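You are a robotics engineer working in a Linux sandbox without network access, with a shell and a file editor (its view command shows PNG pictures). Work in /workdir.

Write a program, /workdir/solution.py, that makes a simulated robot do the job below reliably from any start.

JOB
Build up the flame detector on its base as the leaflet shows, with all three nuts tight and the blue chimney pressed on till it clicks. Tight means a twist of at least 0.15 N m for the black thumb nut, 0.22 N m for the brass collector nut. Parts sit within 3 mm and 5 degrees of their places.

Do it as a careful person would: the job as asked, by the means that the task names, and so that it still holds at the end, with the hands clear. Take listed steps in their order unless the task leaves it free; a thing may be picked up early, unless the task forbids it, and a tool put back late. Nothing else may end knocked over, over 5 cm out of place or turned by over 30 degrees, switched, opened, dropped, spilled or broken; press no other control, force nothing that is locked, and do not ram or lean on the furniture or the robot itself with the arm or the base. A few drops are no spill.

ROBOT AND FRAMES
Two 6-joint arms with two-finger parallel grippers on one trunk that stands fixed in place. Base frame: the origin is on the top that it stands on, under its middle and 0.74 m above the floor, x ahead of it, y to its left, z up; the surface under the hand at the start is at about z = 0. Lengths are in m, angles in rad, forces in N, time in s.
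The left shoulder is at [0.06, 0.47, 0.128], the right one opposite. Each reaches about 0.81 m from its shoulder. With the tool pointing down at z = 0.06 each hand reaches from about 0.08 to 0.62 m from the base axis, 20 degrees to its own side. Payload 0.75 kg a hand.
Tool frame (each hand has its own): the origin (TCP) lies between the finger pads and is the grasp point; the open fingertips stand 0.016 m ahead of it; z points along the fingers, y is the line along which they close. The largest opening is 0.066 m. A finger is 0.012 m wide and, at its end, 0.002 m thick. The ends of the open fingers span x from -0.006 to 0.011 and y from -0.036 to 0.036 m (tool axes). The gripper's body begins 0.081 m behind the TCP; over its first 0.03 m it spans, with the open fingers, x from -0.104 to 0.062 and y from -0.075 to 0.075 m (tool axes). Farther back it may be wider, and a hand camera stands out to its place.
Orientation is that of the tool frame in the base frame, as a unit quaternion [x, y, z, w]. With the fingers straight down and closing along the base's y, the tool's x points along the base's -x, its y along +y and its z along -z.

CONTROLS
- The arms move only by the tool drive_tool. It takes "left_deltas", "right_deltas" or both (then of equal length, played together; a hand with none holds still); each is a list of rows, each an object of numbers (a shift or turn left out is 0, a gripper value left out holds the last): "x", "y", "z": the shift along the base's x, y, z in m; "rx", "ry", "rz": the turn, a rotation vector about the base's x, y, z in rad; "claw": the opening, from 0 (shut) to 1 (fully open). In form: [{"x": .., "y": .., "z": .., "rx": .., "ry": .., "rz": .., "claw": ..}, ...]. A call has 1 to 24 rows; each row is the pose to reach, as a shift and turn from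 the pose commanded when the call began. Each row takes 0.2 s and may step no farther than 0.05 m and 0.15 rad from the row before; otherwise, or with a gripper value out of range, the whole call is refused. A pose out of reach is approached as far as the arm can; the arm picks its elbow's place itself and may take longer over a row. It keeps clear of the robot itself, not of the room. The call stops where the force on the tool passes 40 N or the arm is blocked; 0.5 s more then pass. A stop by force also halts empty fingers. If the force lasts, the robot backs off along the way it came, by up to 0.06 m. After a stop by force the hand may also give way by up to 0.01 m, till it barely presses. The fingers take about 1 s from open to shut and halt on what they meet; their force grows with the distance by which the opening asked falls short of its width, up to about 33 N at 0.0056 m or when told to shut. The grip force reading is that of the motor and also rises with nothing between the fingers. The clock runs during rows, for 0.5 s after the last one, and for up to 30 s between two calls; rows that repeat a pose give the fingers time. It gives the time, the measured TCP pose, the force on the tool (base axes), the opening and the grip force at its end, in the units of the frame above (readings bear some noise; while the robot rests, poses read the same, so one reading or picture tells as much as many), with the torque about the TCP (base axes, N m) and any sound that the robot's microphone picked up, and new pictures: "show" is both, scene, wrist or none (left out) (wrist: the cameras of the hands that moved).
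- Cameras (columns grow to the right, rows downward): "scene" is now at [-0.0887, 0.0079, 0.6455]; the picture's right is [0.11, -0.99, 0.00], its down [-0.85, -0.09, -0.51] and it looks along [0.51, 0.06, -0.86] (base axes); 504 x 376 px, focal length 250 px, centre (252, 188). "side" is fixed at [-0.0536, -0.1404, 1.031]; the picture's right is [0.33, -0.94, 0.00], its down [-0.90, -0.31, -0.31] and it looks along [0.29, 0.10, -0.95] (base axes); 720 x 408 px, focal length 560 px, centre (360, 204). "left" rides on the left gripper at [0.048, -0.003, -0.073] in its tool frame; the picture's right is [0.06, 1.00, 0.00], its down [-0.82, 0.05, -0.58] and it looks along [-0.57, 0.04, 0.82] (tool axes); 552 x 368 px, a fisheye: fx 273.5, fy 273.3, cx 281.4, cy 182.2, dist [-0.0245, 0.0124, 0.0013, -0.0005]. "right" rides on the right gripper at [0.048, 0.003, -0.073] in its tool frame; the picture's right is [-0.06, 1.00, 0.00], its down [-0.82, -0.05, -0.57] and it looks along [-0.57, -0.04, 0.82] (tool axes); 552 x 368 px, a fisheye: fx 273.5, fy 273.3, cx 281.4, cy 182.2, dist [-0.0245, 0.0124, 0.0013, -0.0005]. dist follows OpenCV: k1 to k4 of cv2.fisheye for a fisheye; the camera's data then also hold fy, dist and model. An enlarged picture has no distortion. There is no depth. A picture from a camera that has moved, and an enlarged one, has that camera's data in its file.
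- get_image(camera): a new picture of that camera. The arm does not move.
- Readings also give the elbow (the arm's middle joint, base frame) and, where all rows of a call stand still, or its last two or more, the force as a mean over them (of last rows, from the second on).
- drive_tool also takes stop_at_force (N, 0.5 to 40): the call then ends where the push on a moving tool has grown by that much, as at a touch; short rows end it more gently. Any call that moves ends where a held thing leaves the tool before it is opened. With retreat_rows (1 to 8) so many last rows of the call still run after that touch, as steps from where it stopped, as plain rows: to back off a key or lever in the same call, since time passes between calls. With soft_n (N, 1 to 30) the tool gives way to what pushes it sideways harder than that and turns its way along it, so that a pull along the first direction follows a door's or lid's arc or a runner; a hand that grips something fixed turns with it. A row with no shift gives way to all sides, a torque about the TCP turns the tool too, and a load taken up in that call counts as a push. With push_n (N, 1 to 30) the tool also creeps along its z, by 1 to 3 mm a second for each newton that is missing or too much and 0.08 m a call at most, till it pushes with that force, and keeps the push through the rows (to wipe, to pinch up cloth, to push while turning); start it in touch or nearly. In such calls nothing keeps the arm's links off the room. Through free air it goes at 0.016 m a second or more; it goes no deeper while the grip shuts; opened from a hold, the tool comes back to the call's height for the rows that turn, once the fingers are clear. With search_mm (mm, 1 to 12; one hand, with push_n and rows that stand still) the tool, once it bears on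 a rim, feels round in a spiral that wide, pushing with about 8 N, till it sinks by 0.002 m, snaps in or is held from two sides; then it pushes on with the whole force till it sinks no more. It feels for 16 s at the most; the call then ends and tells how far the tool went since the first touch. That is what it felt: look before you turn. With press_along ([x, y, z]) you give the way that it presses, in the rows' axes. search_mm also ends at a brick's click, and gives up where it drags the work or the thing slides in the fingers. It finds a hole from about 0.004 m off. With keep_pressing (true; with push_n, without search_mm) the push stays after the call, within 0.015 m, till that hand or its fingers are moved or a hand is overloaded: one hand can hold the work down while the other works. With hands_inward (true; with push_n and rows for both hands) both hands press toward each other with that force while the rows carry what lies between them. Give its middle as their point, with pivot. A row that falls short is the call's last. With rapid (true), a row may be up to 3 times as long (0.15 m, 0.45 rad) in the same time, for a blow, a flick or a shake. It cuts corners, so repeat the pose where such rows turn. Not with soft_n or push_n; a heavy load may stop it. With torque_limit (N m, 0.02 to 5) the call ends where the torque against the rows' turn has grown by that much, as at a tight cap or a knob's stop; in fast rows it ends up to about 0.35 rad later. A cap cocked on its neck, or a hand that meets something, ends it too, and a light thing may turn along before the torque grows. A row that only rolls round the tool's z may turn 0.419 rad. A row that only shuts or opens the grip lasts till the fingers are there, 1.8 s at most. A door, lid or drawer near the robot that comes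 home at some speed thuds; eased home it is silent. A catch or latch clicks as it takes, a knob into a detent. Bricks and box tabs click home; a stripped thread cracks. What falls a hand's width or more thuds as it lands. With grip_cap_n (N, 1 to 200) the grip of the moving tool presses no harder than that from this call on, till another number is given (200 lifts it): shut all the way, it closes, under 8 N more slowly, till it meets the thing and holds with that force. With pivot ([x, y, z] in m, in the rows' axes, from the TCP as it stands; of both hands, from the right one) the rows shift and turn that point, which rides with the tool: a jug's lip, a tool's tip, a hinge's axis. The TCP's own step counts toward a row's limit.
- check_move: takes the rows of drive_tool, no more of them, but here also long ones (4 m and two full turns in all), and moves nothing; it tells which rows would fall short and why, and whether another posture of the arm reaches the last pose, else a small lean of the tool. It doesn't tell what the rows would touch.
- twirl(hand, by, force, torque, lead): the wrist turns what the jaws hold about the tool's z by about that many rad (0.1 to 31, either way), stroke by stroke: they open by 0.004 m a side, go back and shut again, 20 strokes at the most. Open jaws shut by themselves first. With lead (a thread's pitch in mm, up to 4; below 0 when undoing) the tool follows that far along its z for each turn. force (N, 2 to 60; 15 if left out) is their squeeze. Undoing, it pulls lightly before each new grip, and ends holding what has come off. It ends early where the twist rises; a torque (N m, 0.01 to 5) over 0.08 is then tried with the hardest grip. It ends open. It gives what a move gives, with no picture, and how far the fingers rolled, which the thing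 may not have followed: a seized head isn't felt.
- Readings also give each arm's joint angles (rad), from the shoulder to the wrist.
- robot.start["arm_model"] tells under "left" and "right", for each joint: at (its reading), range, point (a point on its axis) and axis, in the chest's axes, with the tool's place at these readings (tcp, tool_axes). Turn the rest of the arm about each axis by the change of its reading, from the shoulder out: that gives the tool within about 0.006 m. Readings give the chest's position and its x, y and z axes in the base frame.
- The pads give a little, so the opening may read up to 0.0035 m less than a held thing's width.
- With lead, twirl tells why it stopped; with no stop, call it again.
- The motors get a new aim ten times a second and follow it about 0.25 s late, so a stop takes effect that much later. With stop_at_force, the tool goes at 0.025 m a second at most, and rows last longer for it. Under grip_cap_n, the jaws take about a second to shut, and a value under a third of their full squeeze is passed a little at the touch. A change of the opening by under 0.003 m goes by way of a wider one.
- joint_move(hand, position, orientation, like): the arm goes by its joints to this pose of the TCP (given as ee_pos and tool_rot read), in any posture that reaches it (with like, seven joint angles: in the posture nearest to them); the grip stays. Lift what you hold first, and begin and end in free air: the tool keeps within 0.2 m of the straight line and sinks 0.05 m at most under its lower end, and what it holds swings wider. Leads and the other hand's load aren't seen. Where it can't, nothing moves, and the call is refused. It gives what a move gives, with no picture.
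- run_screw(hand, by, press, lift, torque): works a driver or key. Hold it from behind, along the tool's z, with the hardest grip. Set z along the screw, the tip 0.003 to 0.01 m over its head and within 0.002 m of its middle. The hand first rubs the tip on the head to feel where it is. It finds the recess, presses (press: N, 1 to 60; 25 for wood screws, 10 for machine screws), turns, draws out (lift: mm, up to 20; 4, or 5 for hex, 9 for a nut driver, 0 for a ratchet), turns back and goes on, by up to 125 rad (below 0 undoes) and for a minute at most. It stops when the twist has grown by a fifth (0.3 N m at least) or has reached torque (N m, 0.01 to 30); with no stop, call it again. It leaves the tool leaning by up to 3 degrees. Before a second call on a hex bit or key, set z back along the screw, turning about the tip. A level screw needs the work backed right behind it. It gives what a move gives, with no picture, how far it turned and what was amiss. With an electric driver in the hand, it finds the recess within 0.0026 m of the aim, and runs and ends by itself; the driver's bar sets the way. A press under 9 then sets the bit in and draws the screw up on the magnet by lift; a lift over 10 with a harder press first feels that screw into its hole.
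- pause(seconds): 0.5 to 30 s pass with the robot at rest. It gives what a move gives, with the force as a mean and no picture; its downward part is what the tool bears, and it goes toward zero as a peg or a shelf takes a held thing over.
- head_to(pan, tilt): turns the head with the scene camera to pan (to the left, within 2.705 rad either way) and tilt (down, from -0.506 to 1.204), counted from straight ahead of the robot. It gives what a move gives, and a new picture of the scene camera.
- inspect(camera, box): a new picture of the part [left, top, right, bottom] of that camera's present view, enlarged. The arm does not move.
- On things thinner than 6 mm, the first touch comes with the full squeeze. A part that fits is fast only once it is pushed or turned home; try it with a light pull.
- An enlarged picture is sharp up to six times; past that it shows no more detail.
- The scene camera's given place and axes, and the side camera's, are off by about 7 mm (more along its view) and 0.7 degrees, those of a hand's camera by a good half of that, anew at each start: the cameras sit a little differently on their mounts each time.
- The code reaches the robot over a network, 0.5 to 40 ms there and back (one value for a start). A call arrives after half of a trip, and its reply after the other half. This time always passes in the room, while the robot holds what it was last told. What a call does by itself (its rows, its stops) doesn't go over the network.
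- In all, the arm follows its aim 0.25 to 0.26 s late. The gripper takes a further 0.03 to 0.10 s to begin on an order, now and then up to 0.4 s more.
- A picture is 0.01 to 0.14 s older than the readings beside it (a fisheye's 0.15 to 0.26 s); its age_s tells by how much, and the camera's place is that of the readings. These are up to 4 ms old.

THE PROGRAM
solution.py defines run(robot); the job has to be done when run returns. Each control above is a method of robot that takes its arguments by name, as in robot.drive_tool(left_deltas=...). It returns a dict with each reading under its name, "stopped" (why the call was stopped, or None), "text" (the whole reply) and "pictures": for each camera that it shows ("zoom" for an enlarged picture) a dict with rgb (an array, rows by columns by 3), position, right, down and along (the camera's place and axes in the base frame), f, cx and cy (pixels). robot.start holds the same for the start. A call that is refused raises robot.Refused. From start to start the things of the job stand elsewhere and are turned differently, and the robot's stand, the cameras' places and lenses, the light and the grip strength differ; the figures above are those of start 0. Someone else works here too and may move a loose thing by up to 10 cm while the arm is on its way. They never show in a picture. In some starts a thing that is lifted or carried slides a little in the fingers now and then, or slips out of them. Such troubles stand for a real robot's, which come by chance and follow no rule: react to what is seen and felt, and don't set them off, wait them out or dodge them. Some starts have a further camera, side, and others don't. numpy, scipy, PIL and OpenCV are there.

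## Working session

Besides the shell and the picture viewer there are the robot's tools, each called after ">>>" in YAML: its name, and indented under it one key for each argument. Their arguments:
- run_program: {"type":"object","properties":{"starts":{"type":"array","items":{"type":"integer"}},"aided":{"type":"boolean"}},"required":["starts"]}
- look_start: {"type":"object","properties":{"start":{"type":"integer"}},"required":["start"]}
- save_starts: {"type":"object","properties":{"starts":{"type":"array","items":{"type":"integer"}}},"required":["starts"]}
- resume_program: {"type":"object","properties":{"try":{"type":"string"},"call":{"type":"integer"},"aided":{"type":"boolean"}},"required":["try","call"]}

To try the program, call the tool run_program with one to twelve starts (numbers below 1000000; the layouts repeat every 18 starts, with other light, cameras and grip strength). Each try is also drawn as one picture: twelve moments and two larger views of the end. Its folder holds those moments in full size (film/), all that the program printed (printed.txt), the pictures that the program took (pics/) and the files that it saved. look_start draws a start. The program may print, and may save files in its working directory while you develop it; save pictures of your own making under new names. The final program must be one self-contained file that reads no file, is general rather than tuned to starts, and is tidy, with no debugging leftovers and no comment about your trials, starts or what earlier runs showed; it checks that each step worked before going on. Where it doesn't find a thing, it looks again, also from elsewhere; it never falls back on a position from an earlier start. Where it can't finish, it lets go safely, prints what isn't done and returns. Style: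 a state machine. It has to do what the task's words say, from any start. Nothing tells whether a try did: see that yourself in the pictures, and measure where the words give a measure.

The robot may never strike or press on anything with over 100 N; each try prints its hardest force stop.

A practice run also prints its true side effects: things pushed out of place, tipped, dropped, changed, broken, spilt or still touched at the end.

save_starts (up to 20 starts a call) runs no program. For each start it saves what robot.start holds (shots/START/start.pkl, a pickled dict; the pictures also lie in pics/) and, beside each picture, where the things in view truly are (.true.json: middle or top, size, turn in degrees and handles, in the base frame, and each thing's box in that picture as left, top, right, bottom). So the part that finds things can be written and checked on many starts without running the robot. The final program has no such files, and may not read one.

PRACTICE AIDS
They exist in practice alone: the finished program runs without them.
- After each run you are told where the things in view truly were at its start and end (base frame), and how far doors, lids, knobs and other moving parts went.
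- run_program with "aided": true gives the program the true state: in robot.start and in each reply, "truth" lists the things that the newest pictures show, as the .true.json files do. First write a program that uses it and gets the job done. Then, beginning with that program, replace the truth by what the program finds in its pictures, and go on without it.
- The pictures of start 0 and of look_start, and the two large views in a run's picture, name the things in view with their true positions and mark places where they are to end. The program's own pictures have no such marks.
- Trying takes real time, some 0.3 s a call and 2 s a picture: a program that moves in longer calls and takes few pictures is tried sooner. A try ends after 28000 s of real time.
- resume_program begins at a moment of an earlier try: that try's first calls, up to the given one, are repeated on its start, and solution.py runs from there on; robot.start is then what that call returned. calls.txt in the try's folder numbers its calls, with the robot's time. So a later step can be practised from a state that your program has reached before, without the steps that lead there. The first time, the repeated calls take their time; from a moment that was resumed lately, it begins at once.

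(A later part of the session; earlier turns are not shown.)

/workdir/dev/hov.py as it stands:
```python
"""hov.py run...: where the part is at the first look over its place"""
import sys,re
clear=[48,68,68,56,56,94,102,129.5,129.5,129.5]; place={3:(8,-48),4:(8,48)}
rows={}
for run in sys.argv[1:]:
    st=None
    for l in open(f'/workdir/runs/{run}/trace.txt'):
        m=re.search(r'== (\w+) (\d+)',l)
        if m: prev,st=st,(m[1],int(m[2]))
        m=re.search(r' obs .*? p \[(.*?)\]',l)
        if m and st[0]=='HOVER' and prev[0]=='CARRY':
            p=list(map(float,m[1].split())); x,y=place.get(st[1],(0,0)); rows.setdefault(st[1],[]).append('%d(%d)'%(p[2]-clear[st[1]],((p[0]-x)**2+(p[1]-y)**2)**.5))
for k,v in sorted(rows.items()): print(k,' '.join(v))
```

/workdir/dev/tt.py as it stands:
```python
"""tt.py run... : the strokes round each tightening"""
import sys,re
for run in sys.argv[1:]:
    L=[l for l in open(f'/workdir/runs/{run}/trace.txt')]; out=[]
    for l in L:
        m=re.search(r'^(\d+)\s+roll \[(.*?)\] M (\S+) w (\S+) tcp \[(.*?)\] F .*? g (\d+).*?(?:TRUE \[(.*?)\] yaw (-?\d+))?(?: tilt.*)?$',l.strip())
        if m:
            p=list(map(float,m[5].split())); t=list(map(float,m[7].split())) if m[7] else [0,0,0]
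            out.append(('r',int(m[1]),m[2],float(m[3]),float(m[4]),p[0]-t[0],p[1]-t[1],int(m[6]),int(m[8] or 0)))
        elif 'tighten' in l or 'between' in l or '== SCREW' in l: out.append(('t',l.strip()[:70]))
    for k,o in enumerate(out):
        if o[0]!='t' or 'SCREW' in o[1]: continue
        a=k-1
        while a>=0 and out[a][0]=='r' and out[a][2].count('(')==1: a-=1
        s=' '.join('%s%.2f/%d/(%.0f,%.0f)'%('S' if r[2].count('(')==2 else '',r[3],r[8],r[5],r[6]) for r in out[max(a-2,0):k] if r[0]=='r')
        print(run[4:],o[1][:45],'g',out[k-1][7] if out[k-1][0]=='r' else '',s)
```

```bash
cd /workdir && R=$(cd runs; ls -d 016_*); python3 dev/hov.py $R 2>&1 | head -120; python3 dev/tt.py $R 2>&1 | head -80
```

```text
0 28(5) 18(7) 18(5) 21(3) 19(4) 18(5) 25(4) 17(3) 17(5)
1 18(3) 22(6) 17(4) 16(4) 18(4) 17(3) 18(3) 19(6) 16(4)
2 22(4) 18(2) 16(4) 16(5) 13(6) 19(1) 26(7) 17(4) 23(6)
3 19(7) 26(5) 31(2) 32(6) 32(4) 15(1) 20(3) 21(6) 34(5)
4 29(5) 24(1) 37(4) 26(4) 16(1) 30(5) 16(1) 15(3) 25(2)
5 20(6) 14(2) 13(4) 18(5) 13(3) 35(7) 19(5) 16(5) 12(1)
6 0(2) 14(4) -7(15) -3(10) 14(2) 22(3) -5(15) -2(8) 0(6) 28(6) 21(8) 31(6)
7 1(5) 14(2) 1(3) 17(5) 0(6) 10(10) 21(4) 0(7) 0(6)
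8 -1(3) -3(5) 14(6) 5(5) 22(5) -1(5) 15(0) 36(8) 8(7)
9 15(2) 36(6) 0(6) 14(9) 11(9) 17(4) 17(3) 0(8) 35(6)
start24 251   tighten rolled 0.53 fast True idle 0.02 g 33 S0.02/232/(-3,-2) S0.11/170/(-3,-3) S-0.03/170/(-3,-2) 0.14/166/(-3,-2) 0.17/164/(-3,-2) 0.15/164/(-3,-2) 0.13/163/(-3,-2) 0.13/163/(-3,-2) 0.16/162/(-3,-2) 0.19/161/(-3,-2) 0.21/159/(-3,-2) 0.20/158/(-3,-2) 0.22/156/(-3,-2) 0.25/155/(-3,-2) 0.24/154/(-3,-2)
start24 344   tighten rolled 0.13 fast True idle 0.04 g 33 S0.11/175/(2,4) S0.09/169/(4,6) S-0.02/169/(-2,1) 0.26/166/(-2,1) 0.27/165/(-2,1)
start24 535   tighten rolled 0.40 fast False idle 0.0 g 33 0.04/152/(4,0) 0.05/102/(5,-3) S0.01/134/(-2,-0) 0.05/129/(-2,-0) 0.07/123/(-2,0) 0.08/117/(-1,1) 0.06/111/(-1,1)
start24 542   tighten rolled 0.10 fast True idle 0.04 g 33 S0.06/-68/(1,1) 0.16/255/(3,-1) S0.03/255/(-2,1) 0.46/253/(-1,1)
start25 239   tighten rolled 0.43 fast True idle 0.02 g 33 S0.05/25/(-2,-1) 0.10/-14/(-2,-1) S-0.03/-14/(-3,-1) 0.11/-19/(-3,-1) 0.13/-22/(-3,-1) 0.16/-25/(-3,-1) 0.18/-27/(-3,-1) 0.20/-29/(-3,-1) 0.22/-30/(-3,-1) 0.23/-32/(-3,-1) 0.24/-33/(-3,-1) 0.24/-35/(-3,-0) 0.23/-36/(-3,-0)
start25 339   tighten rolled 0.25 fast True idle 0.00 g 34 S0.05/-52/(-1,2) S0.16/249/(-0,3) S-0.02/249/(-3,2) 0.22/247/(-3,2) 0.18/246/(-3,2) 0.18/245/(-3,2) 0.17/244/(-3,2) 0.18/243/(-3,3) 0.23/242/(-3,3)
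start25 543   tighten rolled 0.28 fast True idle 0.02 g 29 -0.02/17/(-0,4) 0.09/16/(6,6) S-0.02/16/(1,-0) 0.16/16/(1,-0) 0.12/16/(0,-0) 0.45/16/(1,-0)
start26 215   tighten rolled 0.28 fast True idle 0.02 g 28 S0.06/264/(1,1) S0.14/207/(2,2) S-0.03/207/(-1,0) 0.19/207/(-1,0) 0.18/206/(-1,1) 0.22/205/(-1,1) 0.19/204/(-1,1) 0.23/203/(-1,1) 0.25/202/(-1,1) 0.25/201/(-1,1)
start26 335   tighten rolled 0.22 fast True idle 0.04 g 29 0.02/-65/(-2,1) S0.17/259/(-2,2) S-0.01/259/(-2,2) 0.22/256/(-2,2) 0.24/254/(-2,2) 0.25/253/(-2,2) 0.23/251/(-2,2) 0.29/250/(-2,2)
start26 652   tighten rolled 0.44 fast True idle 0.01 g 29 0.03/176/(-1,-1) S0.17/127/(2,-2) S-0.02/127/(2,-0) 0.21/123/(2,-0) 0.27/120/(2,-0) 0.32/118/(1,-0) 0.33/117/(1,-0) 0.33/117/(1,-0) 0.31/116/(1,-1) 0.29/116/(1,-1) 0.26/116/(1,-1) 0.22/116/(1,-1) 0.16/115/(0,-1)
start27 257   tighten rolled 1.09 fast True idle 0.03 g 25 S0.05/201/(1,3) S0.13/159/(1,4) S-0.01/159/(-1,1) 0.14/159/(-2,1) 0.12/158/(-2,1) 0.06/158/(-2,2) 0.14/158/(-2,2) 0.14/158/(-2,2) 0.14/157/(-2,2) 0.17/157/(-2,3) 0.16/156/(-1,2) 0.19/155/(-1,2) 0.19/155/(-1,2) 0.20/154/(-1,2) 0.19/153/(-1,3) 0.23/153/(-1,3) 0.18/152/(-1,3) 0.15/152/(-1,3) 0.16/152/(-1,4) 0.24/151/(-0,4) 0.15/151/(-0,4) 0.17/151/(-0,5) 0.18/150/(0,5) 0.19/150/(0,5) 0.22/150/(0,5) 0.20/150/(1,6) 0.14/150/(1,6) 0.29/149/(1,6)
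start27 358   tighten rolled 0.52 fast True idle 0.03 g 25 S0.06/-21/(0,1) S0.14/-64/(3,3) S-0.02/-64/(-1,2) 0.05/-64/(-1,2) 0.09/-64/(-1,3) 0.13/-64/(-1,2) 0.13/-64/(-0,2) 0.16/-64/(-0,2) 0.22/-65/(-0,2) 0.22/-65/(-0,2) 0.24/-65/(-0,2) 0.24/-66/(-0,2) 0.25/-66/(-0,2)
start27 575   tighten rolled 0.59 fast True idle 0.01 g 25 0.02/34/(1,-1) S0.12/-1/(1,-1) S0.03/-1/(2,-0) 0.17/-5/(2,-0) 0.25/-9/(2,-0) 0.29/-11/(2,-0) 0.28/-12/(2,-1) 0.28/-12/(2,-1) 0.25/-12/(2,-1) 0.21/-12/(2,-1) 0.16/-12/(2,-1) 0.12/-12/(1,-0) 0.34/-13/(1,-0)
start31 265   tighten rolled 0.45 fast True idle 0.02 g 32 S0.07/213/(0,1) S0.13/144/(0,2) S-0.01/144/(-2,0) 0.12/142/(-2,1) 0.14/140/(-2,1) 0.17/138/(-2,1) 0.19/137/(-1,1) 0.18/136/(-1,1) 0.20/135/(-1,1) 0.20/134/(-1,1) 0.19/133/(-1,1) 0.23/132/(-1,1) 0.21/131/(-1,1) 0.21/130/(-1,1)
start31 415   tighten rolled 0.10 fast True idle 0.02 g 33 S0.09/19/(2,5) S0.06/16/(4,7) S-0.00/16/(-2,3) 0.26/13/(-2,3)
start31 661   tighten rolled 0.13 fast True idle 0.02 g 33 S0.02/123/(-1,1) 0.21/116/(-1,1) S-0.01/116/(1,-0) 0.33/113/(1,-0) 0.41/112/(1,-0)
start32 208   tighten rolled 0.25 fast True idle 0.02 g 33 S0.09/-42/(1,2) S0.18/-64/(2,5) S-0.04/-64/(-2,1) 0.19/-64/(-1,0) 0.17/-65/(-1,0) 0.21/-65/(-2,1) 0.20/-66/(-1,1) 0.23/-66/(-2,1) 0.26/-67/(-1,0)
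start32 303   tighten rolled 0.44 fast True idle 0.02 g 33 S0.03/208/(0,1) S0.01/180/(4,5) S-0.05/180/(-1,2) 0.08/180/(-1,2) 0.14/180/(-1,2) 0.19/179/(-1,2) 0.14/178/(-1,2) 0.24/177/(-1,2) 0.19/176/(-1,2) 0.23/175/(-1,2) 0.22/174/(-1,2) 0.23/173/(-1,2) 0.23/172/(-1,2)
start32 500   tighten rolled 0.41 fast True idle 0.01 g 29 0.03/-64/(0,-0) S0.22/250/(0,0) S0.01/250/(1,-0) 0.22/249/(1,0) 0.13/249/(1,0) 0.10/249/(0,0) 0.30/247/(1,-0) 0.30/246/(1,-0) 0.37/245/(1,-0)
start33 238   tighten rolled 0.60 fast True idle 0.02 g 21 S0.06/51/(-2,-1) S0.12/-16/(-2,-1) S-0.00/-16/(-2,-1) 0.13/-20/(-2,-1) 0.12/-21/(-2,-1) 0.10/-21/(-2,-1) 0.13/-21/(-2,-1) 0.13/-22/(-2,-1) 0.17/-24/(-2,-1) 0.17/-25/(-2,-1) 0.18/-26/(-2,-1) 0.19/-27/(-2,-1) 0.21/-29/(-2,-1) 0.22/-30/(-2,-1) 0.22/-31/(-2,-1) 0.23/-32/(-2,-1)
start33 351   tighten rolled 0.95 fast True idle 0.02 g 21 S0.04/-86/(-0,-0) S0.11/206/(-2,-1) S0.01/206/(1,-1) 0.11/205/(1,-1) 0.08/205/(0,-1) 0.13/204/(0,-1) 0.16/203/(0,-1) 0.15/201/(0,-1) 0.14/200/(0,-1) 0.13/198/(0,-1) 0.19/197/(0,-1) 0.21/196/(0,-1) 0.17/195/(0,-1) 0.20/195/(0,-1) 0.16/194/(0,-2) 0.19/194/(-0,-2) 0.18/193/(-0,-2) 0.18/193/(-0,-2) 0.14/193/(-1,-2) 0.13/192/(-1,-3) 0.18/192/(-1,-3) 0.16/192/(-2,-3) 0.20/191/(-2,-3) 0.19/191/(-2,-3) 0.25/190/(-2,-3)
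start33 548   tighten rolled 0.23 fast True idle 0.00 g 21 0.01/-22/(2,-0) S0.22/-60/(0,-2) S-0.01/-60/(1,-0) 0.05/-60/(0,0) 0.31/-60/(-1,-0) 0.39/-62/(-1,-0)
start34 214   tighten rolled 0.33 fast True idle 0.01 g 21 S0.03/247/(0,2) S0.33/223/(2,8) S-0.03/223/(-3,2) 0.20/223/(-3,2) 0.14/223/(-3,3) 0.16/223/(-3,3) 0.15/223/(-3,4) 0.21/222/(-3,4) 0.21/222/(-4,4) 0.20/222/(-4,4) 0.28/222/(-3,4)
start34 321   tighten rolled 0.83 fast False idle 0.0 g 21 S0.02/226/(1,2) S0.06/181/(4,5) S-0.03/181/(-1,2) 0.11/181/(-1,2) 0.06/181/(-0,2) 0.12/180/(-0,2) 0.18/180/(-0,2) 0.16/179/(-0,2) 0.22/179/(-0,2) 0.13/179/(-0,2) 0.15/178/(-0,3) 0.08/178/(0,3) 0.20/177/(0,4) 0.09/177/(1,4) 0.17/177/(1,5) 0.16/177/(1,5) 0.18/176/(2,5) 0.10/176/(2,6) 0.22/175/(2,6)
start34 338   tighten rolled 0.93 fast True idle 0.02 g 21 S0.07/173/(7,7) S-0.03/173/(-1,2) 0.02/173/(-1,3) 0.11/173/(-0,3) 0.11/173/(-0,2) 0.07/173/(-0,3) 0.14/173/(-0,3) 0.15/173/(-0,3) 0.15/173/(0,3) 0.19/172/(0,4) 0.04/172/(1,4) 0.12/172/(1,4) 0.11/172/(1,5) 0.17/172/(2,5) 0.16/172/(2,5) 0.01/171/(2,6) 0.26/170/(2,6)
start34 536   tighten rolled 0.21 fast True idle 0.01 g 20 0.04/117/(-0,-0) S0.25/80/(-2,0) S-0.01/80/(-0,-0) 0.16/80/(-0,-0) 0.32/79/(0,-0) 0.35/77/(0,-0)
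start35 237   tighten rolled 0.39 fast True idle 0.02 g 25 S0.08/-17/(0,1) S0.34/-32/(1,5) S-0.01/-32/(-2,1) 0.16/-32/(-2,1) 0.17/-33/(-2,1) 0.21/-33/(-2,1) 0.18/-33/(-2,1) 0.23/-33/(-2,1) 0.24/-34/(-2,1) 0.25/-34/(-2,1) 0.22/-34/(-2,2) 0.23/-35/(-2,2) 0.12/-35/(-2,2)
start35 355   tighten rolled 0.25 fast True idle 0.03 g 25 S0.10/235/(-1,2) 0.11/226/(2,4) S0.00/226/(-2,2) 0.22/225/(-2,2) 0.18/225/(-2,2) 0.25/223/(-2,2) 0.25/223/(-2,2) 0.19/222/(-2,2) 0.27/221/(-2,2)
start35 554   tighten rolled 0.40 fast True idle 0.03 g 25 0.03/267/(-1,1) S0.27/222/(-1,0) S-0.02/222/(0,1) 0.18/222/(0,1) 0.11/221/(0,1) 0.24/221/(0,1) 0.32/219/(0,1) 0.35/218/(0,1) 0.39/217/(0,1)
```

```bash
cd /workdir && grep -h " roll " runs/01[0-6]_*/trace.txt | grep -o " M [-0-9.]*" | awk '{print $2}' | sort -n | tail -12 | tr '\n' ' '; echo; grep -il "crack" runs/*/trace.txt | head; for r in runs/016_*; do echo -n "$r "; grep -o "base \[[^]]*\] -\?[0-9]*" $r/trace.txt | sed -n '1p;$p' | tr '\n' ' '; echo; done
```

```text
0.37 0.39 0.39 0.40 0.40 0.40 0.41 0.44 0.45 0.46 0.47 0.49 
runs/016_start24 base [250.4   9. ] -0 base [256.   6.] -94 
runs/016_start25 base [254.6  58.1] -0 base [255.  60.] -92 
runs/016_start26 base [250.1  59.6] -0 base [253.  62.] -90 
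runs/016_start27 base [199.2   5.8] -0 base [205.  10.] -90 
runs/016_start31 base [251.8  61.5] -0 base [254.  61.] -90 
runs/016_start32 base [251.5  64. ] -0 base [255.  61.] -90 
runs/016_start33 base [253.4 -40.9] -0 base [254. -43.] -91 
runs/016_start34 base [253.3  61.1] -0 base [255.  60.] -90 
runs/016_start35 base [250.2  56. ] -1 base [254.  61.] -90 
```

```bash
cd /workdir && cat src/f_scene.py
```

```text
# ---------------------------------------------------------------------------
# Finding the things on the table
# ---------------------------------------------------------------------------

TABLE = grid([-0.09, 0.58], [-0.54, 0.54], [0.0])
WORK_AREA = grid([-0.07, 0.46], [-0.48, 0.48], [0, 0.05])
WITHIN_REACH = Prism(rectangle(-70, 550, -490, 490), -1, 0)
CELL = 0.75 * MM
TILE = np.array([126, 94])
LOOK_ALIKE = INSULATOR, THUMB_NUT, TUBE, JET
PLAIN_FIRST = GASKET, BRASS_NUT, CHIMNEY, HOUSING, *LOOK_ALIKE
LIKELY, SEEN, SURE = 0.2, 0.3, 0.5
ON_THE_TABLE = Belief([0.01, 0.01, MM], np.array([0.2, 0.2, 4]) * DEG)


def overhead(pictures, T):
    """Pictures from one place, joined in the first one's light and redrawn as if the camera looked straight down.
    T is the first picture's pose."""
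    eye, size = T[:3, 3], tuple((np.ptp(TABLE, axis=0)[1::-1] / CELL).astype(int))
    centre = (TABLE.max(0) - eye)[1::-1] / CELL
    down, rgb = pose(eye, np.column_stack([-Y, -X, -Z])), None

    def lens(f, cx, cy):
        return np.array([[f, 0, cx - 0.5], [0, f, cy - 0.5], [0, 0, 1]])
    for picture in pictures:
        turn = (inv(T @ inv(camera_pose(pictures[0])) @ camera_pose(picture)) @ down)[:3, :3]
        H = lens(picture["f"], picture["cx"], picture["cy"]) @ turn @ np.linalg.inv(lens(eye[2] / CELL, *centre))
        drawn = cv2.warpPerspective(picture["rgb"].astype(np.float32), H, size, borderValue=[np.nan] * 3,
                                    flags=cv2.INTER_LINEAR | cv2.WARP_INVERSE_MAP)
        if rgb is None:
            rgb = first = drawn
        else:
            gain = np.nanmedian((first[::4, ::4] + 1) / (drawn[::4, ::4] + 1), axis=(0, 1))
            rgb = np.where(np.isnan(drawn), rgb, drawn * gain)
    rgb = np.where(np.isnan(rgb), np.nanmedian(rgb[::8, ::8], axis=(0, 1)), rgb).clip(0, 255).astype(np.uint8)
    return View(dict(rgb=rgb, f=eye[2] / CELL, cx=centre[0], cy=centre[1]), down)


def grown(mask, pixels):
    disc = cv2.getStructuringElement(cv2.MORPH_ELLIPSE, (2 * abs(pixels) + 1,) * 2)
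    return (cv2.dilate if pixels > 0 else cv2.erode)(mask.astype(np.uint8), disc) > 0


def like_most_of(view, area):
    """Where the picture has the colour of most of this area, as (in light or in shadow, in light)."""
    colour = np.log(cv2.blur(view.rgb, (3, 3)).astype(np.float32) + 4)
    difference = colour - np.median(colour[area][::7], axis=0)
    brighter = difference.mean(2)
    alike = (np.ptp(difference, axis=2) < 0.13) & (brighter < 0.22)
    return alike, alike & (brighter > -0.2)


def hidden_by(view, screens, grow=0):
    return np.any([view.covered(body, T, grow) for body, T in screens], 0)


def foreground(view, world, screens, behind):
    """Where the picture shows something other than the table, the fixtures and soft shadows; and where it shows
    anything that is known to stand up from the table."""
    scale = view.f / view.depth(view.on_level(view.size / 2, 0.02)) * MM
    sharp, rims = view.sharp(), np.zeros_like(behind)
    known = hidden_by(view, [*world.robot, *screens, (world.assembly(), world.base),
                             *[(Body(body.members[1]), T) for body, T in world.boards]], int(2 * scale))
    boards = [view.covered(BOARD, T) for _, T in world.boards]
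    table, lit = like_most_of(view, ~np.any([known, behind, *boards], 0))
    for board, (_, T) in zip(boards, world.boards):
        if (board & ~known).sum() > 200:
            outer, inner = grown(board, int(3 * scale)), grown(board, -int(3 * scale))
            own, own_lit = like_most_of(view, board & ~known)
            label = view.covered(BOARD_LABEL, T) & grown(view.coloured(WHITE), int(3 * scale))
            table, lit = (table & ~inner) | (own & outer) | label, (lit & ~inner) | (own_lit & outer)
            rims |= view.covered(BOARD_RIM, T, int(2 * scale)) | label
    textured = grown(grown(sharp & ~known & ~rims, int(5 * scale)), -int(5 * scale))
    other = ~known & (~table | (textured & ~lit))
    thick = grown(grown(other, -int(3 * scale)), int(7 * scale))
    return grown(grown(other & (thick | ~grown(known, int(5 * scale)) & ~grown(rims, int(2 * scale))), -1), 1), known


def shows(view, kind, found, hand):
    """Whether a fit has found its part. The gasket's outline is much like the block's, so its colour must show too."""
    if kind is not GASKET:
        return found.support > SEEN
    inside = view.covered(kind.body, found.T) & ~view.covered(*hand)
    return found.support > SEEN and (view.coloured(kind.colour) & inside).sum() > 0.55 * inside.sum()


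def patches(view, world, kind, pixels):
    """The places round which there are most of these pixels, for parts of this kind."""
    size = int(1.3 * kind.radius * view.f / view.depth(view.on_level(view.size / 2, 0.02))) | 1
    heat = cv2.GaussianBlur((pixels & grown(view.sharp(), size // 8)).astype(np.float32), (0, 0), size / 3)
    for _ in range(9):
        _, warmth, _, pixel = cv2.minMaxLoc(heat)
        if warmth > 0.04:
            cv2.circle(heat, pixel, size * 4 // 5, 0, -1)
            yield world.met(view.eye, view.ray(pixel), kind.middle[2])


def standing(view, world, kind, pixels):
    """The places among these pixels where the outline of a standing part of this kind fits best."""
    hits, cell = [], 60
    for column, row in grid(*[np.arange(0, size, cell) for size in view.size]).astype(int):
        if not kind.keyed and pixels[row:row + cell, column:column + cell].mean() > 0.01:
            middle = world.met(view.eye, view.ray(np.array([column, row]) + cell / 2), kind.middle[2])
            hits += slide(view, kind.body, pose(middle - kind.middle), 0.6 * cell * view.depth(middle) / view.f, peaks=2)
    places = []
    for _, T in sorted(hits, key=lambda hit: -hit[0]):
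        middle = apply(T, kind.middle)
        column, row = np.clip(view.project(middle), 0, view.size - 1).astype(int)
        if len(places) < 6 and pixels[row, column] and all(length(middle - other) > 0.01 for other in places):
            places.append(middle)
            yield middle


def candidates(view, world, kind, unexplained, free, screens, belief):
    """Fits of a kind of part, first where something unexplained has its colour, then at any free place."""
    coloured = view.coloured(kind.colour)
    for middle in chain(patches(view, world, kind, coloured & unexplained),
                        standing(view, world, kind, grown(coloured, 2) & free)):
        found = locate(view, kind.body, kind.ways_to_lie(middle), 0.7 * kind.radius, belief, screens, 1, 6,
                       lambda T: world.rested(kind, T, view.eye))
        inside = view.covered(kind.body, found.T)
        filled = [min(1.0, (coloured & mask)[inside].sum() / (0.45 * inside.sum() + 1)) for mask in (unexplained, free)]
        found.support = (found.support + 2 * firmness(view, kind.body, found.T, screens)) / 3
        found.support *= max(filled[0], 0.7 * filled[1]) * in_sight(view, kind.body, found.T, screens)
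        yield found


class Scene:
    """Surveys the table with the head's camera."""

    def __init__(self, robot, world):
        self.robot, self.world, self.doubted = robot, world, []
        self.pictures, self.view, self.correction = [], None, np.eye(4)

    def photograph(self):
        whole = self.robot.head_to(pan=0.0, tilt=1.08)["pictures"]["scene"]
        view = View(whole, camera_pose(whole))
        pixels = view.project(WORK_AREA)
        low, high = np.clip([pixels.min(0), pixels.max(0)], 0, view.size)
        counts = np.ceil((high - low - 8) / (TILE - 8)).astype(int)
        corners = grid(*[np.linspace(low[k], high[k] - TILE[k], counts[k]) for k in (0, 1)])
        boxes = [[int(v) for v in (*corner, *(corner + TILE))] for corner in corners]
        self.pictures = [whole] + [self.robot.inspect(camera="scene", box=box)["pictures"]["zoom"] for box in boxes]
        self.redraw()

    def redraw(self):
        self.view = overhead(self.pictures, self.correction @ camera_pose(self.pictures[0]))

    def correct(self, change):
        """Moves the camera by this change, then by what the base and the robot's own feet say of its pose."""
        world = self.world
        self.correction = change @ self.correction
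        self.redraw()
        landmarks = Body((world.assembly(), world.base), *[(Body(body.members[0]), T) for body, T in world.robot[1:]])
        belief = Belief(np.array([3, 3, 7]) * MM, 0.6 * DEG, point=world.base[:3, 3])
        found = fit([self.view], landmarks, np.eye(4), belief, world.robot[1:], (16, 12, 8, 6, 4, 3))
        self.correction = inv(found.T) @ self.correction
        self.redraw()

    def find_base(self, view, screens=()):
        body = self.world.assembly()
        guesses = [pose([0.23, 0, BASE_FEET], about_z(a)) for a in np.arange(-28, 29, 4) * DEG]
        found = locate(view, body, guesses, 0.16, ON_THE_TABLE, screens,
                       adjust=lambda T: pose(view.on_level(view.project(T[:3, 3]), BASE_FEET), T[:3, :3]))
        return levelled(found.T, BASE_FEET) if found.support > SEEN else None

    def find_boards(self, view):
        boards = []
        for body, side in ((HOUSING_BOARD, 1), (COLLECTOR_BOARD, -1)):
            place = self.world.base[:3, 3] * [1, 1, 0] + side * 0.26 * Y
            guesses = [pose(place, about_z(a)) for a in np.arange(-15, 16, 3) * DEG]
            found = locate(view, body, guesses, 0.07, ON_THE_TABLE,
                           adjust=lambda T: pose(view.on_level(view.project(T[:3, 3]), 0), T[:3, :3]))
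            if found.support > 0.25:
                boards.append((body, levelled(found.T, 0)))
        return boards

    def find_backdrop(self, view, free):
        """Follows each column of the view from behind the work down to where the table shows."""
        first, last = [int(view.project(np.array([x, 0, 0]))[1]) for x in (0.55, self.world.base[0, 3] + 0.12)]
        shows = grown(free, -3)[first:last]
        rows = np.where(shows.any(0), shows.argmax(0), last - first).astype(np.float32)
        rows = first + cv2.dilate(median_filter(rows, 61)[None], np.ones((1, 25)))[0]
        points = np.array([view.on_level((column, rows[column]), 0) for column in range(len(rows) - 1, 0, -8)])
        self.world.backdrop = Backdrop(points[:, 1], points[:, 0])

    def find_parts(self, view, kinds, screens=(), caught=False):
        """Adds to the loose parts those of these kinds that the view shows: on the table, or caught on the assembly.
        The small parts look alike, so unsure fits of them must vie for their places. Gives the pixels taken."""
        world, taken, unsure, least = self.world, np.zeros(view.size[::-1], bool), [], SEEN if caught else LIKELY
        behind = view.covered(world.backdrop, np.eye(4)) | ~view.covered(WITHIN_REACH, np.eye(4))
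        loose = [(thing.kind.body, thing.T) for thing in world.loose]
        unexplained, known = foreground(view, world, [*screens, *loose], behind)
        if caught:
            unexplained = view.covered(world.assembly(), world.base, 8) & ~hidden_by(view, screens)
            screens, known = [*screens, (world.assembly(), world.base)], ~unexplained
        others = self.doubted + [Thing(thing.kind, world.base @ thing.T) for thing in world.fitted]

        def accept(kind, found):
            thing, inside = Thing(kind, kind.upright(found.T), caught), view.covered(kind.body, found.T, 4)
            apart = all(length(thing.middle - other.middle) > 14 * MM
                        for other in world.loose + [other for other in others if other.kind is kind])
            sunk = world.assembly().distance(apply(inv(world.base), thing.points)).min() < -6 * MM
            if world.missing(kind) and apart and not sunk and taken[inside].sum() < 0.5 * inside.sum():
                world.loose.append(thing)
                taken[inside] = True
        kinds = [kind for kind in kinds if world.missing(kind)]
        for kind in kinds:
            belief = Belief(np.array([5, 5, 8 if caught else 2]) * MM, (15 if caught else 8) * DEG, point=kind.middle)
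            for found in candidates(view, world, kind, unexplained & ~behind & ~taken, ~known & ~behind & ~taken,
                                    screens, belief):
                if found.support > SURE:
                    accept(kind, found)
                elif found.support > least:
                    unsure.append((kind, found))
                if not world.missing(kind):
                    break
            while unsure and (kind not in LOOK_ALIKE or kind is kinds[-1]):
                unsure.sort(key=lambda pair: pair[1].support)
                accept(*unsure.pop())
        return taken

    def study(self, kinds):
        """Finds the boards, the backdrop and the loose parts of these kinds."""
        world, view = self.world, self.view
        table = like_most_of(view, np.ones(view.size[::-1], bool))[0]
        world.boards, world.loose = self.find_boards(view), []
        self.find_backdrop(view, table)
        if kinds:
            self.find_backdrop(view, table | self.find_parts(view, kinds))
        view.cache.clear()
```

```bash
cd /workdir && cat src/c_vision.py
```

```text
# ---------------------------------------------------------------------------
# Fitting solids to the edges in a picture
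# ---------------------------------------------------------------------------

FAINT, SHARP = 0.07, 0.12
EDGE_NOISE = 1.5


def camera_pose(picture):
    axes = np.column_stack([picture["right"], picture["down"], picture["along"]])
    return pose(picture["position"], Rotation.from_matrix(axes).as_matrix())


class View:
    """An enlarged (pinhole) picture with the pose of its camera."""

    def __init__(self, picture, T):
        self.T, self.f, self.rgb = T, picture["f"], picture["rgb"]
        self.centre = np.array([picture["cx"], picture["cy"]]) - 0.5
        self.size = np.array(self.rgb.shape[1::-1])
        self.light = np.log(self.rgb.astype(np.float32) + 30)
        self.cache = {}

    def placed(self, T):
        """The same picture with its camera at another pose."""
        view = copy(self)
        view.T = T
        return view

    @property
    def eye(self):
        return self.T[:3, 3]

    def project(self, points):
        local = apply(inv(self.T), points)
        return self.centre + self.f * local[..., :2] / np.maximum(local[..., 2:], 1e-3)

    def ray(self, pixel):
        return self.T[:3, :3] @ np.r_[(np.asarray(pixel) - self.centre) / self.f, 1]

    def depth(self, point):
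        return (point - self.eye) @ self.T[:3, 2]

    def on_level(self, pixel, z):
        ray = self.ray(pixel)
        return self.eye + ray * (z - self.eye[2]) / ray[2]

    def coloured(self, colour):
        """Where the picture has this colour."""
        if "tones" not in self.cache:
            red, green, blue = cv2.split(cv2.blur(self.light, (3, 3)))
            brightness = (red + green + blue) / 3
            self.cache["tones"] = np.dstack([brightness - np.median(brightness), red - green, green - blue])
        return cv2.inRange(self.cache["tones"], *np.transpose(colour).astype(float)) > 0

    def covered(self, body, T, grow=0):
        """Where the body stands in the picture, grown by so many pixels."""
        eye, mask = apply(inv(T), self.eye), np.zeros(self.size[::-1], np.uint8)
        pixels = self.project(apply(T, body.corners))
        low, high = np.clip([pixels.min(0) - 3, pixels.max(0) + 3], 0, self.size).astype(int)
        if (high - low).min() > 2:
            count = np.minimum((high - low) // 2, 110)
            spots = grid(*[low[k] - 0.5 + (np.arange(count[k]) + 0.5) * (high - low)[k] / count[k] for k in (0, 1)])
            rays = np.c_[(spots - self.centre) / self.f, np.ones(len(spots))]
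            hit = body.hides(apply(inv(T) @ self.T, 1.2 * rays), eye).reshape(count[::-1])
            mask[low[1]:high[1], low[0]:high[0]] = cv2.resize(hit.astype(np.uint8), tuple(high - low))
        return cv2.dilate(mask, np.ones((2 * grow + 1,) * 2)) > 0

    def slopes(self, blur, keep=True):
        """Brightness slopes along columns and rows, scaled so that a step reads as its height."""
        if blur in self.cache:
            return self.cache[blur]
        soft = cv2.GaussianBlur(self.light, (0, 0), blur)
        slopes = [cv2.Sobel(soft, cv2.CV_32F, *d, scale=np.hypot(blur, 1.0) * 2.5 / 8) for d in ((1, 0), (0, 1))]
        if keep:
            self.cache[blur] = slopes
        return slopes

    def sharp(self):
        gx, gy = self.slopes(0.8)
        return (gx * gx + gy * gy).mean(2) > SHARP ** 2

    def directions(self, shrink):
        """Edge directions as doubled angles, near unit length on any clear edge."""
        if ("directions", shrink) not in self.cache:
            gx, gy = self.slopes(max(0.8, 0.45 * shrink), keep=False)
            field = np.dstack([(gx * gx - gy * gy).mean(2), (2 * gx * gy).mean(2)])
            field /= (gx * gx + gy * gy).mean(2)[..., None] + FAINT ** 2
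            if shrink > 1:
                rows, columns = self.size[::-1] // shrink * shrink
                field = cv2.resize(field[:rows, :columns], None, fx=1 / shrink, fy=1 / shrink,
                                   interpolation=cv2.INTER_AREA)
            self.cache["directions", shrink] = field
        return self.cache["directions", shrink]


def outline(view, body, T, screens=(), step=5.0, clip=True):
    """The body's visible edge points: their places, pixels and normals in the picture."""
    eye = apply(inv(T), view.eye)
    points, directions = body.edges(eye, step * max(view.depth(T[:3, 3]), 0.03) / view.f)
    seen = ~body.hides(points, eye)
    points, directions = apply(T, points[seen]), directions[seen] @ T[:3, :3].T
    pixels = view.project(points)
    along = view.project(points + 1e-5 * directions) - pixels
    stretch = np.linalg.norm(along, axis=1)
    seen = stretch > 0.15 * 1e-5 * view.f / view.depth(T[:3, 3])
    if clip:
        seen &= ((pixels > 2) & (pixels < view.size - 3)).all(1)
    for other, U in screens:
        back = inv(U)
        seen &= ~other.hides(apply(back, points), apply(back, view.eye))
    normals = np.c_[along[:, 1], -along[:, 0]][seen] / stretch[seen, None]
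    return points[seen], pixels[seen], normals


def sample(image, pixels):
    pixels = pixels.astype(np.float32)
    return cv2.remap(image, pixels[..., 0], pixels[..., 1], cv2.INTER_LINEAR, borderMode=cv2.BORDER_REPLICATE)


def nearest_edges(view, pixels, normals, reach):
    """Along each normal, the offset (px) of the most likely edge, and how clear it is (0 to 1)."""
    stride = 0.5 if reach <= 3 else 1.0
    offsets = np.arange(-reach - stride, reach + 1.5 * stride, stride)
    spots = pixels[:, None] + offsets[None, :, None] * normals[:, None]
    gx, gy = [sample(g, spots) for g in view.slopes(0.8 if reach <= 4 else 1.5)]
    nx, ny = normals[:, None, None, 0], normals[:, None, None, 1]
    across, along = ((gx * nx + gy * ny) ** 2).mean(2), ((gy * nx - gx * ny) ** 2).mean(2)
    clear = np.maximum(across - 3 * along, 0) / (across + FAINT ** 2)
    height = np.sqrt(across)
    before, middle, after = height[:, :-2], height[:, 1:-1], height[:, 2:]
    merit = ((middle >= before) & (middle > after)) * clear[:, 1:-1] * middle ** 0.25
    merit *= np.exp(-0.5 * (offsets[1:-1] / (0.6 * reach)) ** 2)
    pick = np.arange(len(pixels)), merit.argmax(1)
    bend = np.minimum(before[pick] - 2 * middle[pick] + after[pick], -1e-6)
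    offset = offsets[1:-1][pick[1]] + stride * np.clip(0.5 * (before[pick] - after[pick]) / bend, -0.5, 0.5)
    return offset, clear[:, 1:-1][pick] * (merit[pick] > 0)


def pixel_shifts(view, points, normals):
    """How far each edge point's pixel moves along its normal as the point moves (px per m)."""
    local = apply(inv(view.T), points)
    slope = np.c_[normals, -(normals * local[:, :2]).sum(1) / local[:, 2]] * (view.f / local[:, 2:])
    return slope @ view.T[:3, :3].T


class Fit:
    """A pose, the share of the body's outline that was found there, and how many edge points that outline has."""

    def __init__(self, T, support=0.0, count=1000):
        self.T, self.support, self.count = T, support, count


class Belief:
    """How far a body may be from its expected pose: standard deviations, along these axes, of the place of one of
    its points and of its turn."""

    def __init__(self, shift, turn, axes=np.eye(3), point=np.zeros(3)):
        self.point = point
        self.scale = np.kron(np.eye(2), axes.T) / np.r_[np.broadcast_to(shift, 3), np.broadcast_to(turn, 3)][:, None]

    def stiffness(self, T):
        lever = np.block([[np.eye(3), np.cross(T[:3, :3] @ self.point, np.eye(3))], [np.zeros((3, 3)), np.eye(3)]])
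        return lever.T @ self.scale.T @ self.scale @ lever


def edge_rows(view, body, T, screens, reach):
    """For the body's edge points: the places, how their pixels move with them, and the nearest edges."""
    points, pixels, normals = outline(view, body, T, screens)
    if not len(points):
        return points, points, np.zeros(0), np.zeros(0)
    return points, pixel_shifts(view, points, normals), *nearest_edges(view, pixels, normals, reach)


def moving(points, shifts, T):
    """How the pixels move with a step of this pose."""
    return np.c_[shifts, np.cross(points - T[:3, 3], shifts)]


def robust_step(J, offset, clear, stiffness, pull, reach):
    """The step that best explains the offsets, and how well each edge point agrees with it."""
    step = np.zeros(len(pull))
    for scale in np.array([1, 0.5, 0.3, 0.3]) * reach:
        weight = clear / (1 + ((offset - J @ step) / scale) ** 2) ** 2 / (EDGE_NOISE * max(1, reach / 4)) ** 2
        step = np.linalg.solve(J.T @ (weight[:, None] * J) + stiffness, J.T @ (weight * offset) + pull)
    return step, clear * np.exp(-0.5 * (offset - J @ step) ** 2)


def fit(views, body, T, belief, screens=(), reaches=(10, 6, 4, 3, 2, 2), expected=None):
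    """Draws the body's pose onto the edges in the views, held to the expected pose by the belief."""
    expected = T if expected is None else expected
    stiffness, support = belief.stiffness(expected), 0.0
    for reach in reaches:
        points, shifts, offset, clear = map(np.concatenate, zip(*[edge_rows(view, body, T, screens, reach)
                                                                  for view in views]))
        if len(points) < 12:
            return Fit(T)
        step, agreed = robust_step(moving(points, shifts, T), offset, clear, stiffness,
                                   stiffness @ gap(T, expected), reach)
        T, support = nudged(T, step), agreed.mean()
    return Fit(T, support, len(points))


def fit_pair(own, watching, bodies, poses, beliefs, screens, reaches):
    """Fits two bodies at once in the views of two cameras. The third pose carries the watching camera, whose place is
    known only roughly. Gives a fit for each pose; the last one has the support of both bodies."""
    expected, mounts = poses, [inv(poses[2]) @ view.T for view in watching]
    stiffness = block_diag(*[belief.stiffness(T) for belief, T in zip(beliefs, expected)])
    for reach in reaches:
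        rows = []
        for view in own + [view.placed(poses[2] @ mount) for view, mount in zip(watching, mounts)]:
            for k in (0, 1):
                points, shifts, offset, clear = edge_rows(view, bodies[k], poses[k],
                                                          [*screens, (bodies[1 - k], poses[1 - k])], reach)
                J = np.zeros((len(points), 18))
                J[:, 6 * k:6 * k + 6] = moving(points, shifts, poses[k])
                J[:, 12:] = -moving(points, shifts, poses[2]) * (view not in own)
                rows.append((J, offset, clear, np.full(len(points), k)))
        J, offset, clear, owner = map(np.concatenate, zip(*rows))
        step, agreed = robust_step(J, offset, clear, stiffness,
                                   stiffness @ np.concatenate([gap(*pair) for pair in zip(poses, expected)]), reach)
        poses = [nudged(T, part) for T, part in zip(poses, step.reshape(3, 6))]
    return [Fit(T, agreed[which].sum() / max(which.sum(), 30)) for T, which in zip(poses, (owner == 0, owner == 1, owner >= 0))]


def firmness(view, body, T, screens=()):
    """The support that the body's outline has in its weakest direction: straight edges alone give little, and the
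    screens' own edges none."""
    _, pixels, normals = outline(view, body, T, screens, 2.5)
    if len(pixels) < 12:
        return 0.0
    offset, clear = nearest_edges(view, pixels, normals, 2)
    for other, U in screens:
        clear *= KDTree(outline(view, other, U, step=2.5)[1]).query(pixels)[0] > 4
    facing = (normals @ np.array([level(a / 2)[:2] for a in all_round(8)]).T) ** 4
    return ((clear * np.exp(-0.5 * offset ** 2)) @ facing / (facing.sum(0) + 1)).min()


def in_sight(view, body, T, screens):
    """1 if most of the body's outline is in the view and not screened; less where only a little of it is."""
    whole = len(outline(view, body, T, clip=False)[0])
    return min(1.0, len(outline(view, body, T, screens)[0]) / (0.6 * whole + 1))


def best(fits):
    """The fit with the most edges found beyond those that chance would give."""
    return max(fits, key=lambda found: (found.support - 0.15) * found.count)


def slide(view, body, T, radius, screens=(), peaks=1):
    """Slides the body's outline over the picture, up to radius (m) sideways.
    Gives the best places as (score, pose)."""
    _, pixels, normals = outline(view, body, T, screens, clip=False)
    if len(pixels) < 12:
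        return []
    depth = view.depth(T[:3, 3])
    shrink = int(np.clip(np.ptp(pixels, axis=0).max() / 45, 1, 6))
    field = view.directions(shrink)
    reach = int(radius * view.f / depth / shrink) + 1
    cells = np.round((pixels + 0.5) / shrink - 0.5).astype(int)
    low, high = cells.min(0), cells.max(0) + 1
    if (high - low).max() > 600:
        return []
    stencil = np.zeros((*(high - low)[::-1], 2), np.float32)
    doubled = np.c_[normals[:, 0] ** 2 - normals[:, 1] ** 2, 2 * normals[:, 0] * normals[:, 1]]
    np.add.at(stencil, (cells[:, 1] - low[1], cells[:, 0] - low[0]), doubled / len(cells))
    window = cv2.warpAffine(field, np.c_[np.eye(2), reach - low], tuple(high - low + 2 * reach),
                            flags=cv2.INTER_NEAREST)
    scores = cv2.matchTemplate(window, stencil, cv2.TM_CCORR)
    found = []
    for _ in range(peaks):
        _, score, _, place = cv2.minMaxLoc(scores)
        cv2.circle(scores, place, max(3, int((high - low).min() / 5)), -1, -1)
        pixel = view.project(T[:3, 3]) + (np.array(place) - reach) * shrink
        ray, old = view.ray(pixel), T[:3, 3] - view.eye
        found.append((score, pose(view.eye + unit(ray) * np.linalg.norm(old), T[:3, :3])))
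    return found


def locate(view, body, guesses, radius, belief, screens=(), peaks=2, keep=5, adjust=lambda T: T):
    """Finds a body from rough guesses of its pose: slides each, then fits the best few."""
    hits = sorted((hit for T in guesses for hit in slide(view, body, T, radius, screens, peaks)),
                  key=lambda hit: -hit[0])
    fits = []
    for start in [adjust(T) for _, T in hits[:keep]]:
        rough = fit([view], body, start, belief, screens, (12, 8, 6, 4, 3))
        fits.append(fit([view], body, rough.T, belief, screens, (3, 2, 2), start))
    return best(fits + [Fit(guesses[0])])


def nearer_and_farther(view, T, shares=(0.93, 1.0, 1.07)):
    return [pose(view.eye + share * (T[:3, 3] - view.eye), T[:3, :3]) for share in shares]
```

```bash
cd /workdir && ls runs/016_start24 | grep -v jpg; ls runs/016_start24/film; for r in runs/016_start24 runs/016_start25 runs/016_start26 runs/016_start33; do echo $r; grep -o "^[0-9]* .*base \[[^]]*\] -\?[0-9]*" $r/trace.txt | sed 's/^\([0-9]*\) .*base /\1 /' | awk '{k=$2 $3 $4 $5; if(k!=p) printf "%s | ", $0; p=k}'; echo; done
```

```text
calls.txt
film
film.png
log.pkl
pics
printed.txt
solution.py
states.pkl
trace.txt
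00_0s.png
01_36s.png
02_95s.png
03_145s.png
04_208s.png
05_294s.png
06_410s.png
07_578s.png
08_797s.png
09_945s.png
10_1107s.png
11_1267s.png
runs/016_start24
22 [250.4   9. ] -0 | 33 [252.6  10.3] -0 | 41 [255.  10.] -90 | 216 [255.   9.] -91 | 217 [254.   9.] -91 | 222 [254.   8.] -91 | 231 [254.   8.] -92 | 294 [254.   8.] -91 | 488 [253.   8.] -91 | 516 [254.   8.] -91 | 519 [254.   8.] -92 | 522 [254.   7.] -92 | 525 [255.   7.] -93 | 528 [255.   6.] -93 | 540 [255.   6.] -94 | 542 [256.   6.] -94 | 
runs/016_start25
22 [254.6  58.1] -0 | 33 [259.6  60.7] 0 | 41 [255.  60.] -90 | 188 [255.  59.] -90 | 191 [255.  59.] -91 | 229 [254.  59.] -91 | 278 [255.  59.] -91 | 311 [254.  59.] -91 | 538 [255.  60.] -92 | 
runs/016_start26
21 [250.1  59.6] -0 | 32 [251.   57.8] -0 | 41 [255.  60.] -90 | 300 [255.  61.] -90 | 304 [254.  61.] -90 | 627 [254.  62.] -90 | 645 [253.  62.] -90 | 
runs/016_start33
21 [253.4 -40.9] -0 | 32 [251.8 -39.9] -1 | 39 [255. -40.] -90 | 197 [255. -41.] -90 | 202 [255. -41.] -91 | 206 [254. -41.] -91 | 532 [254. -42.] -91 | 547 [254. -43.] -91 | 
```

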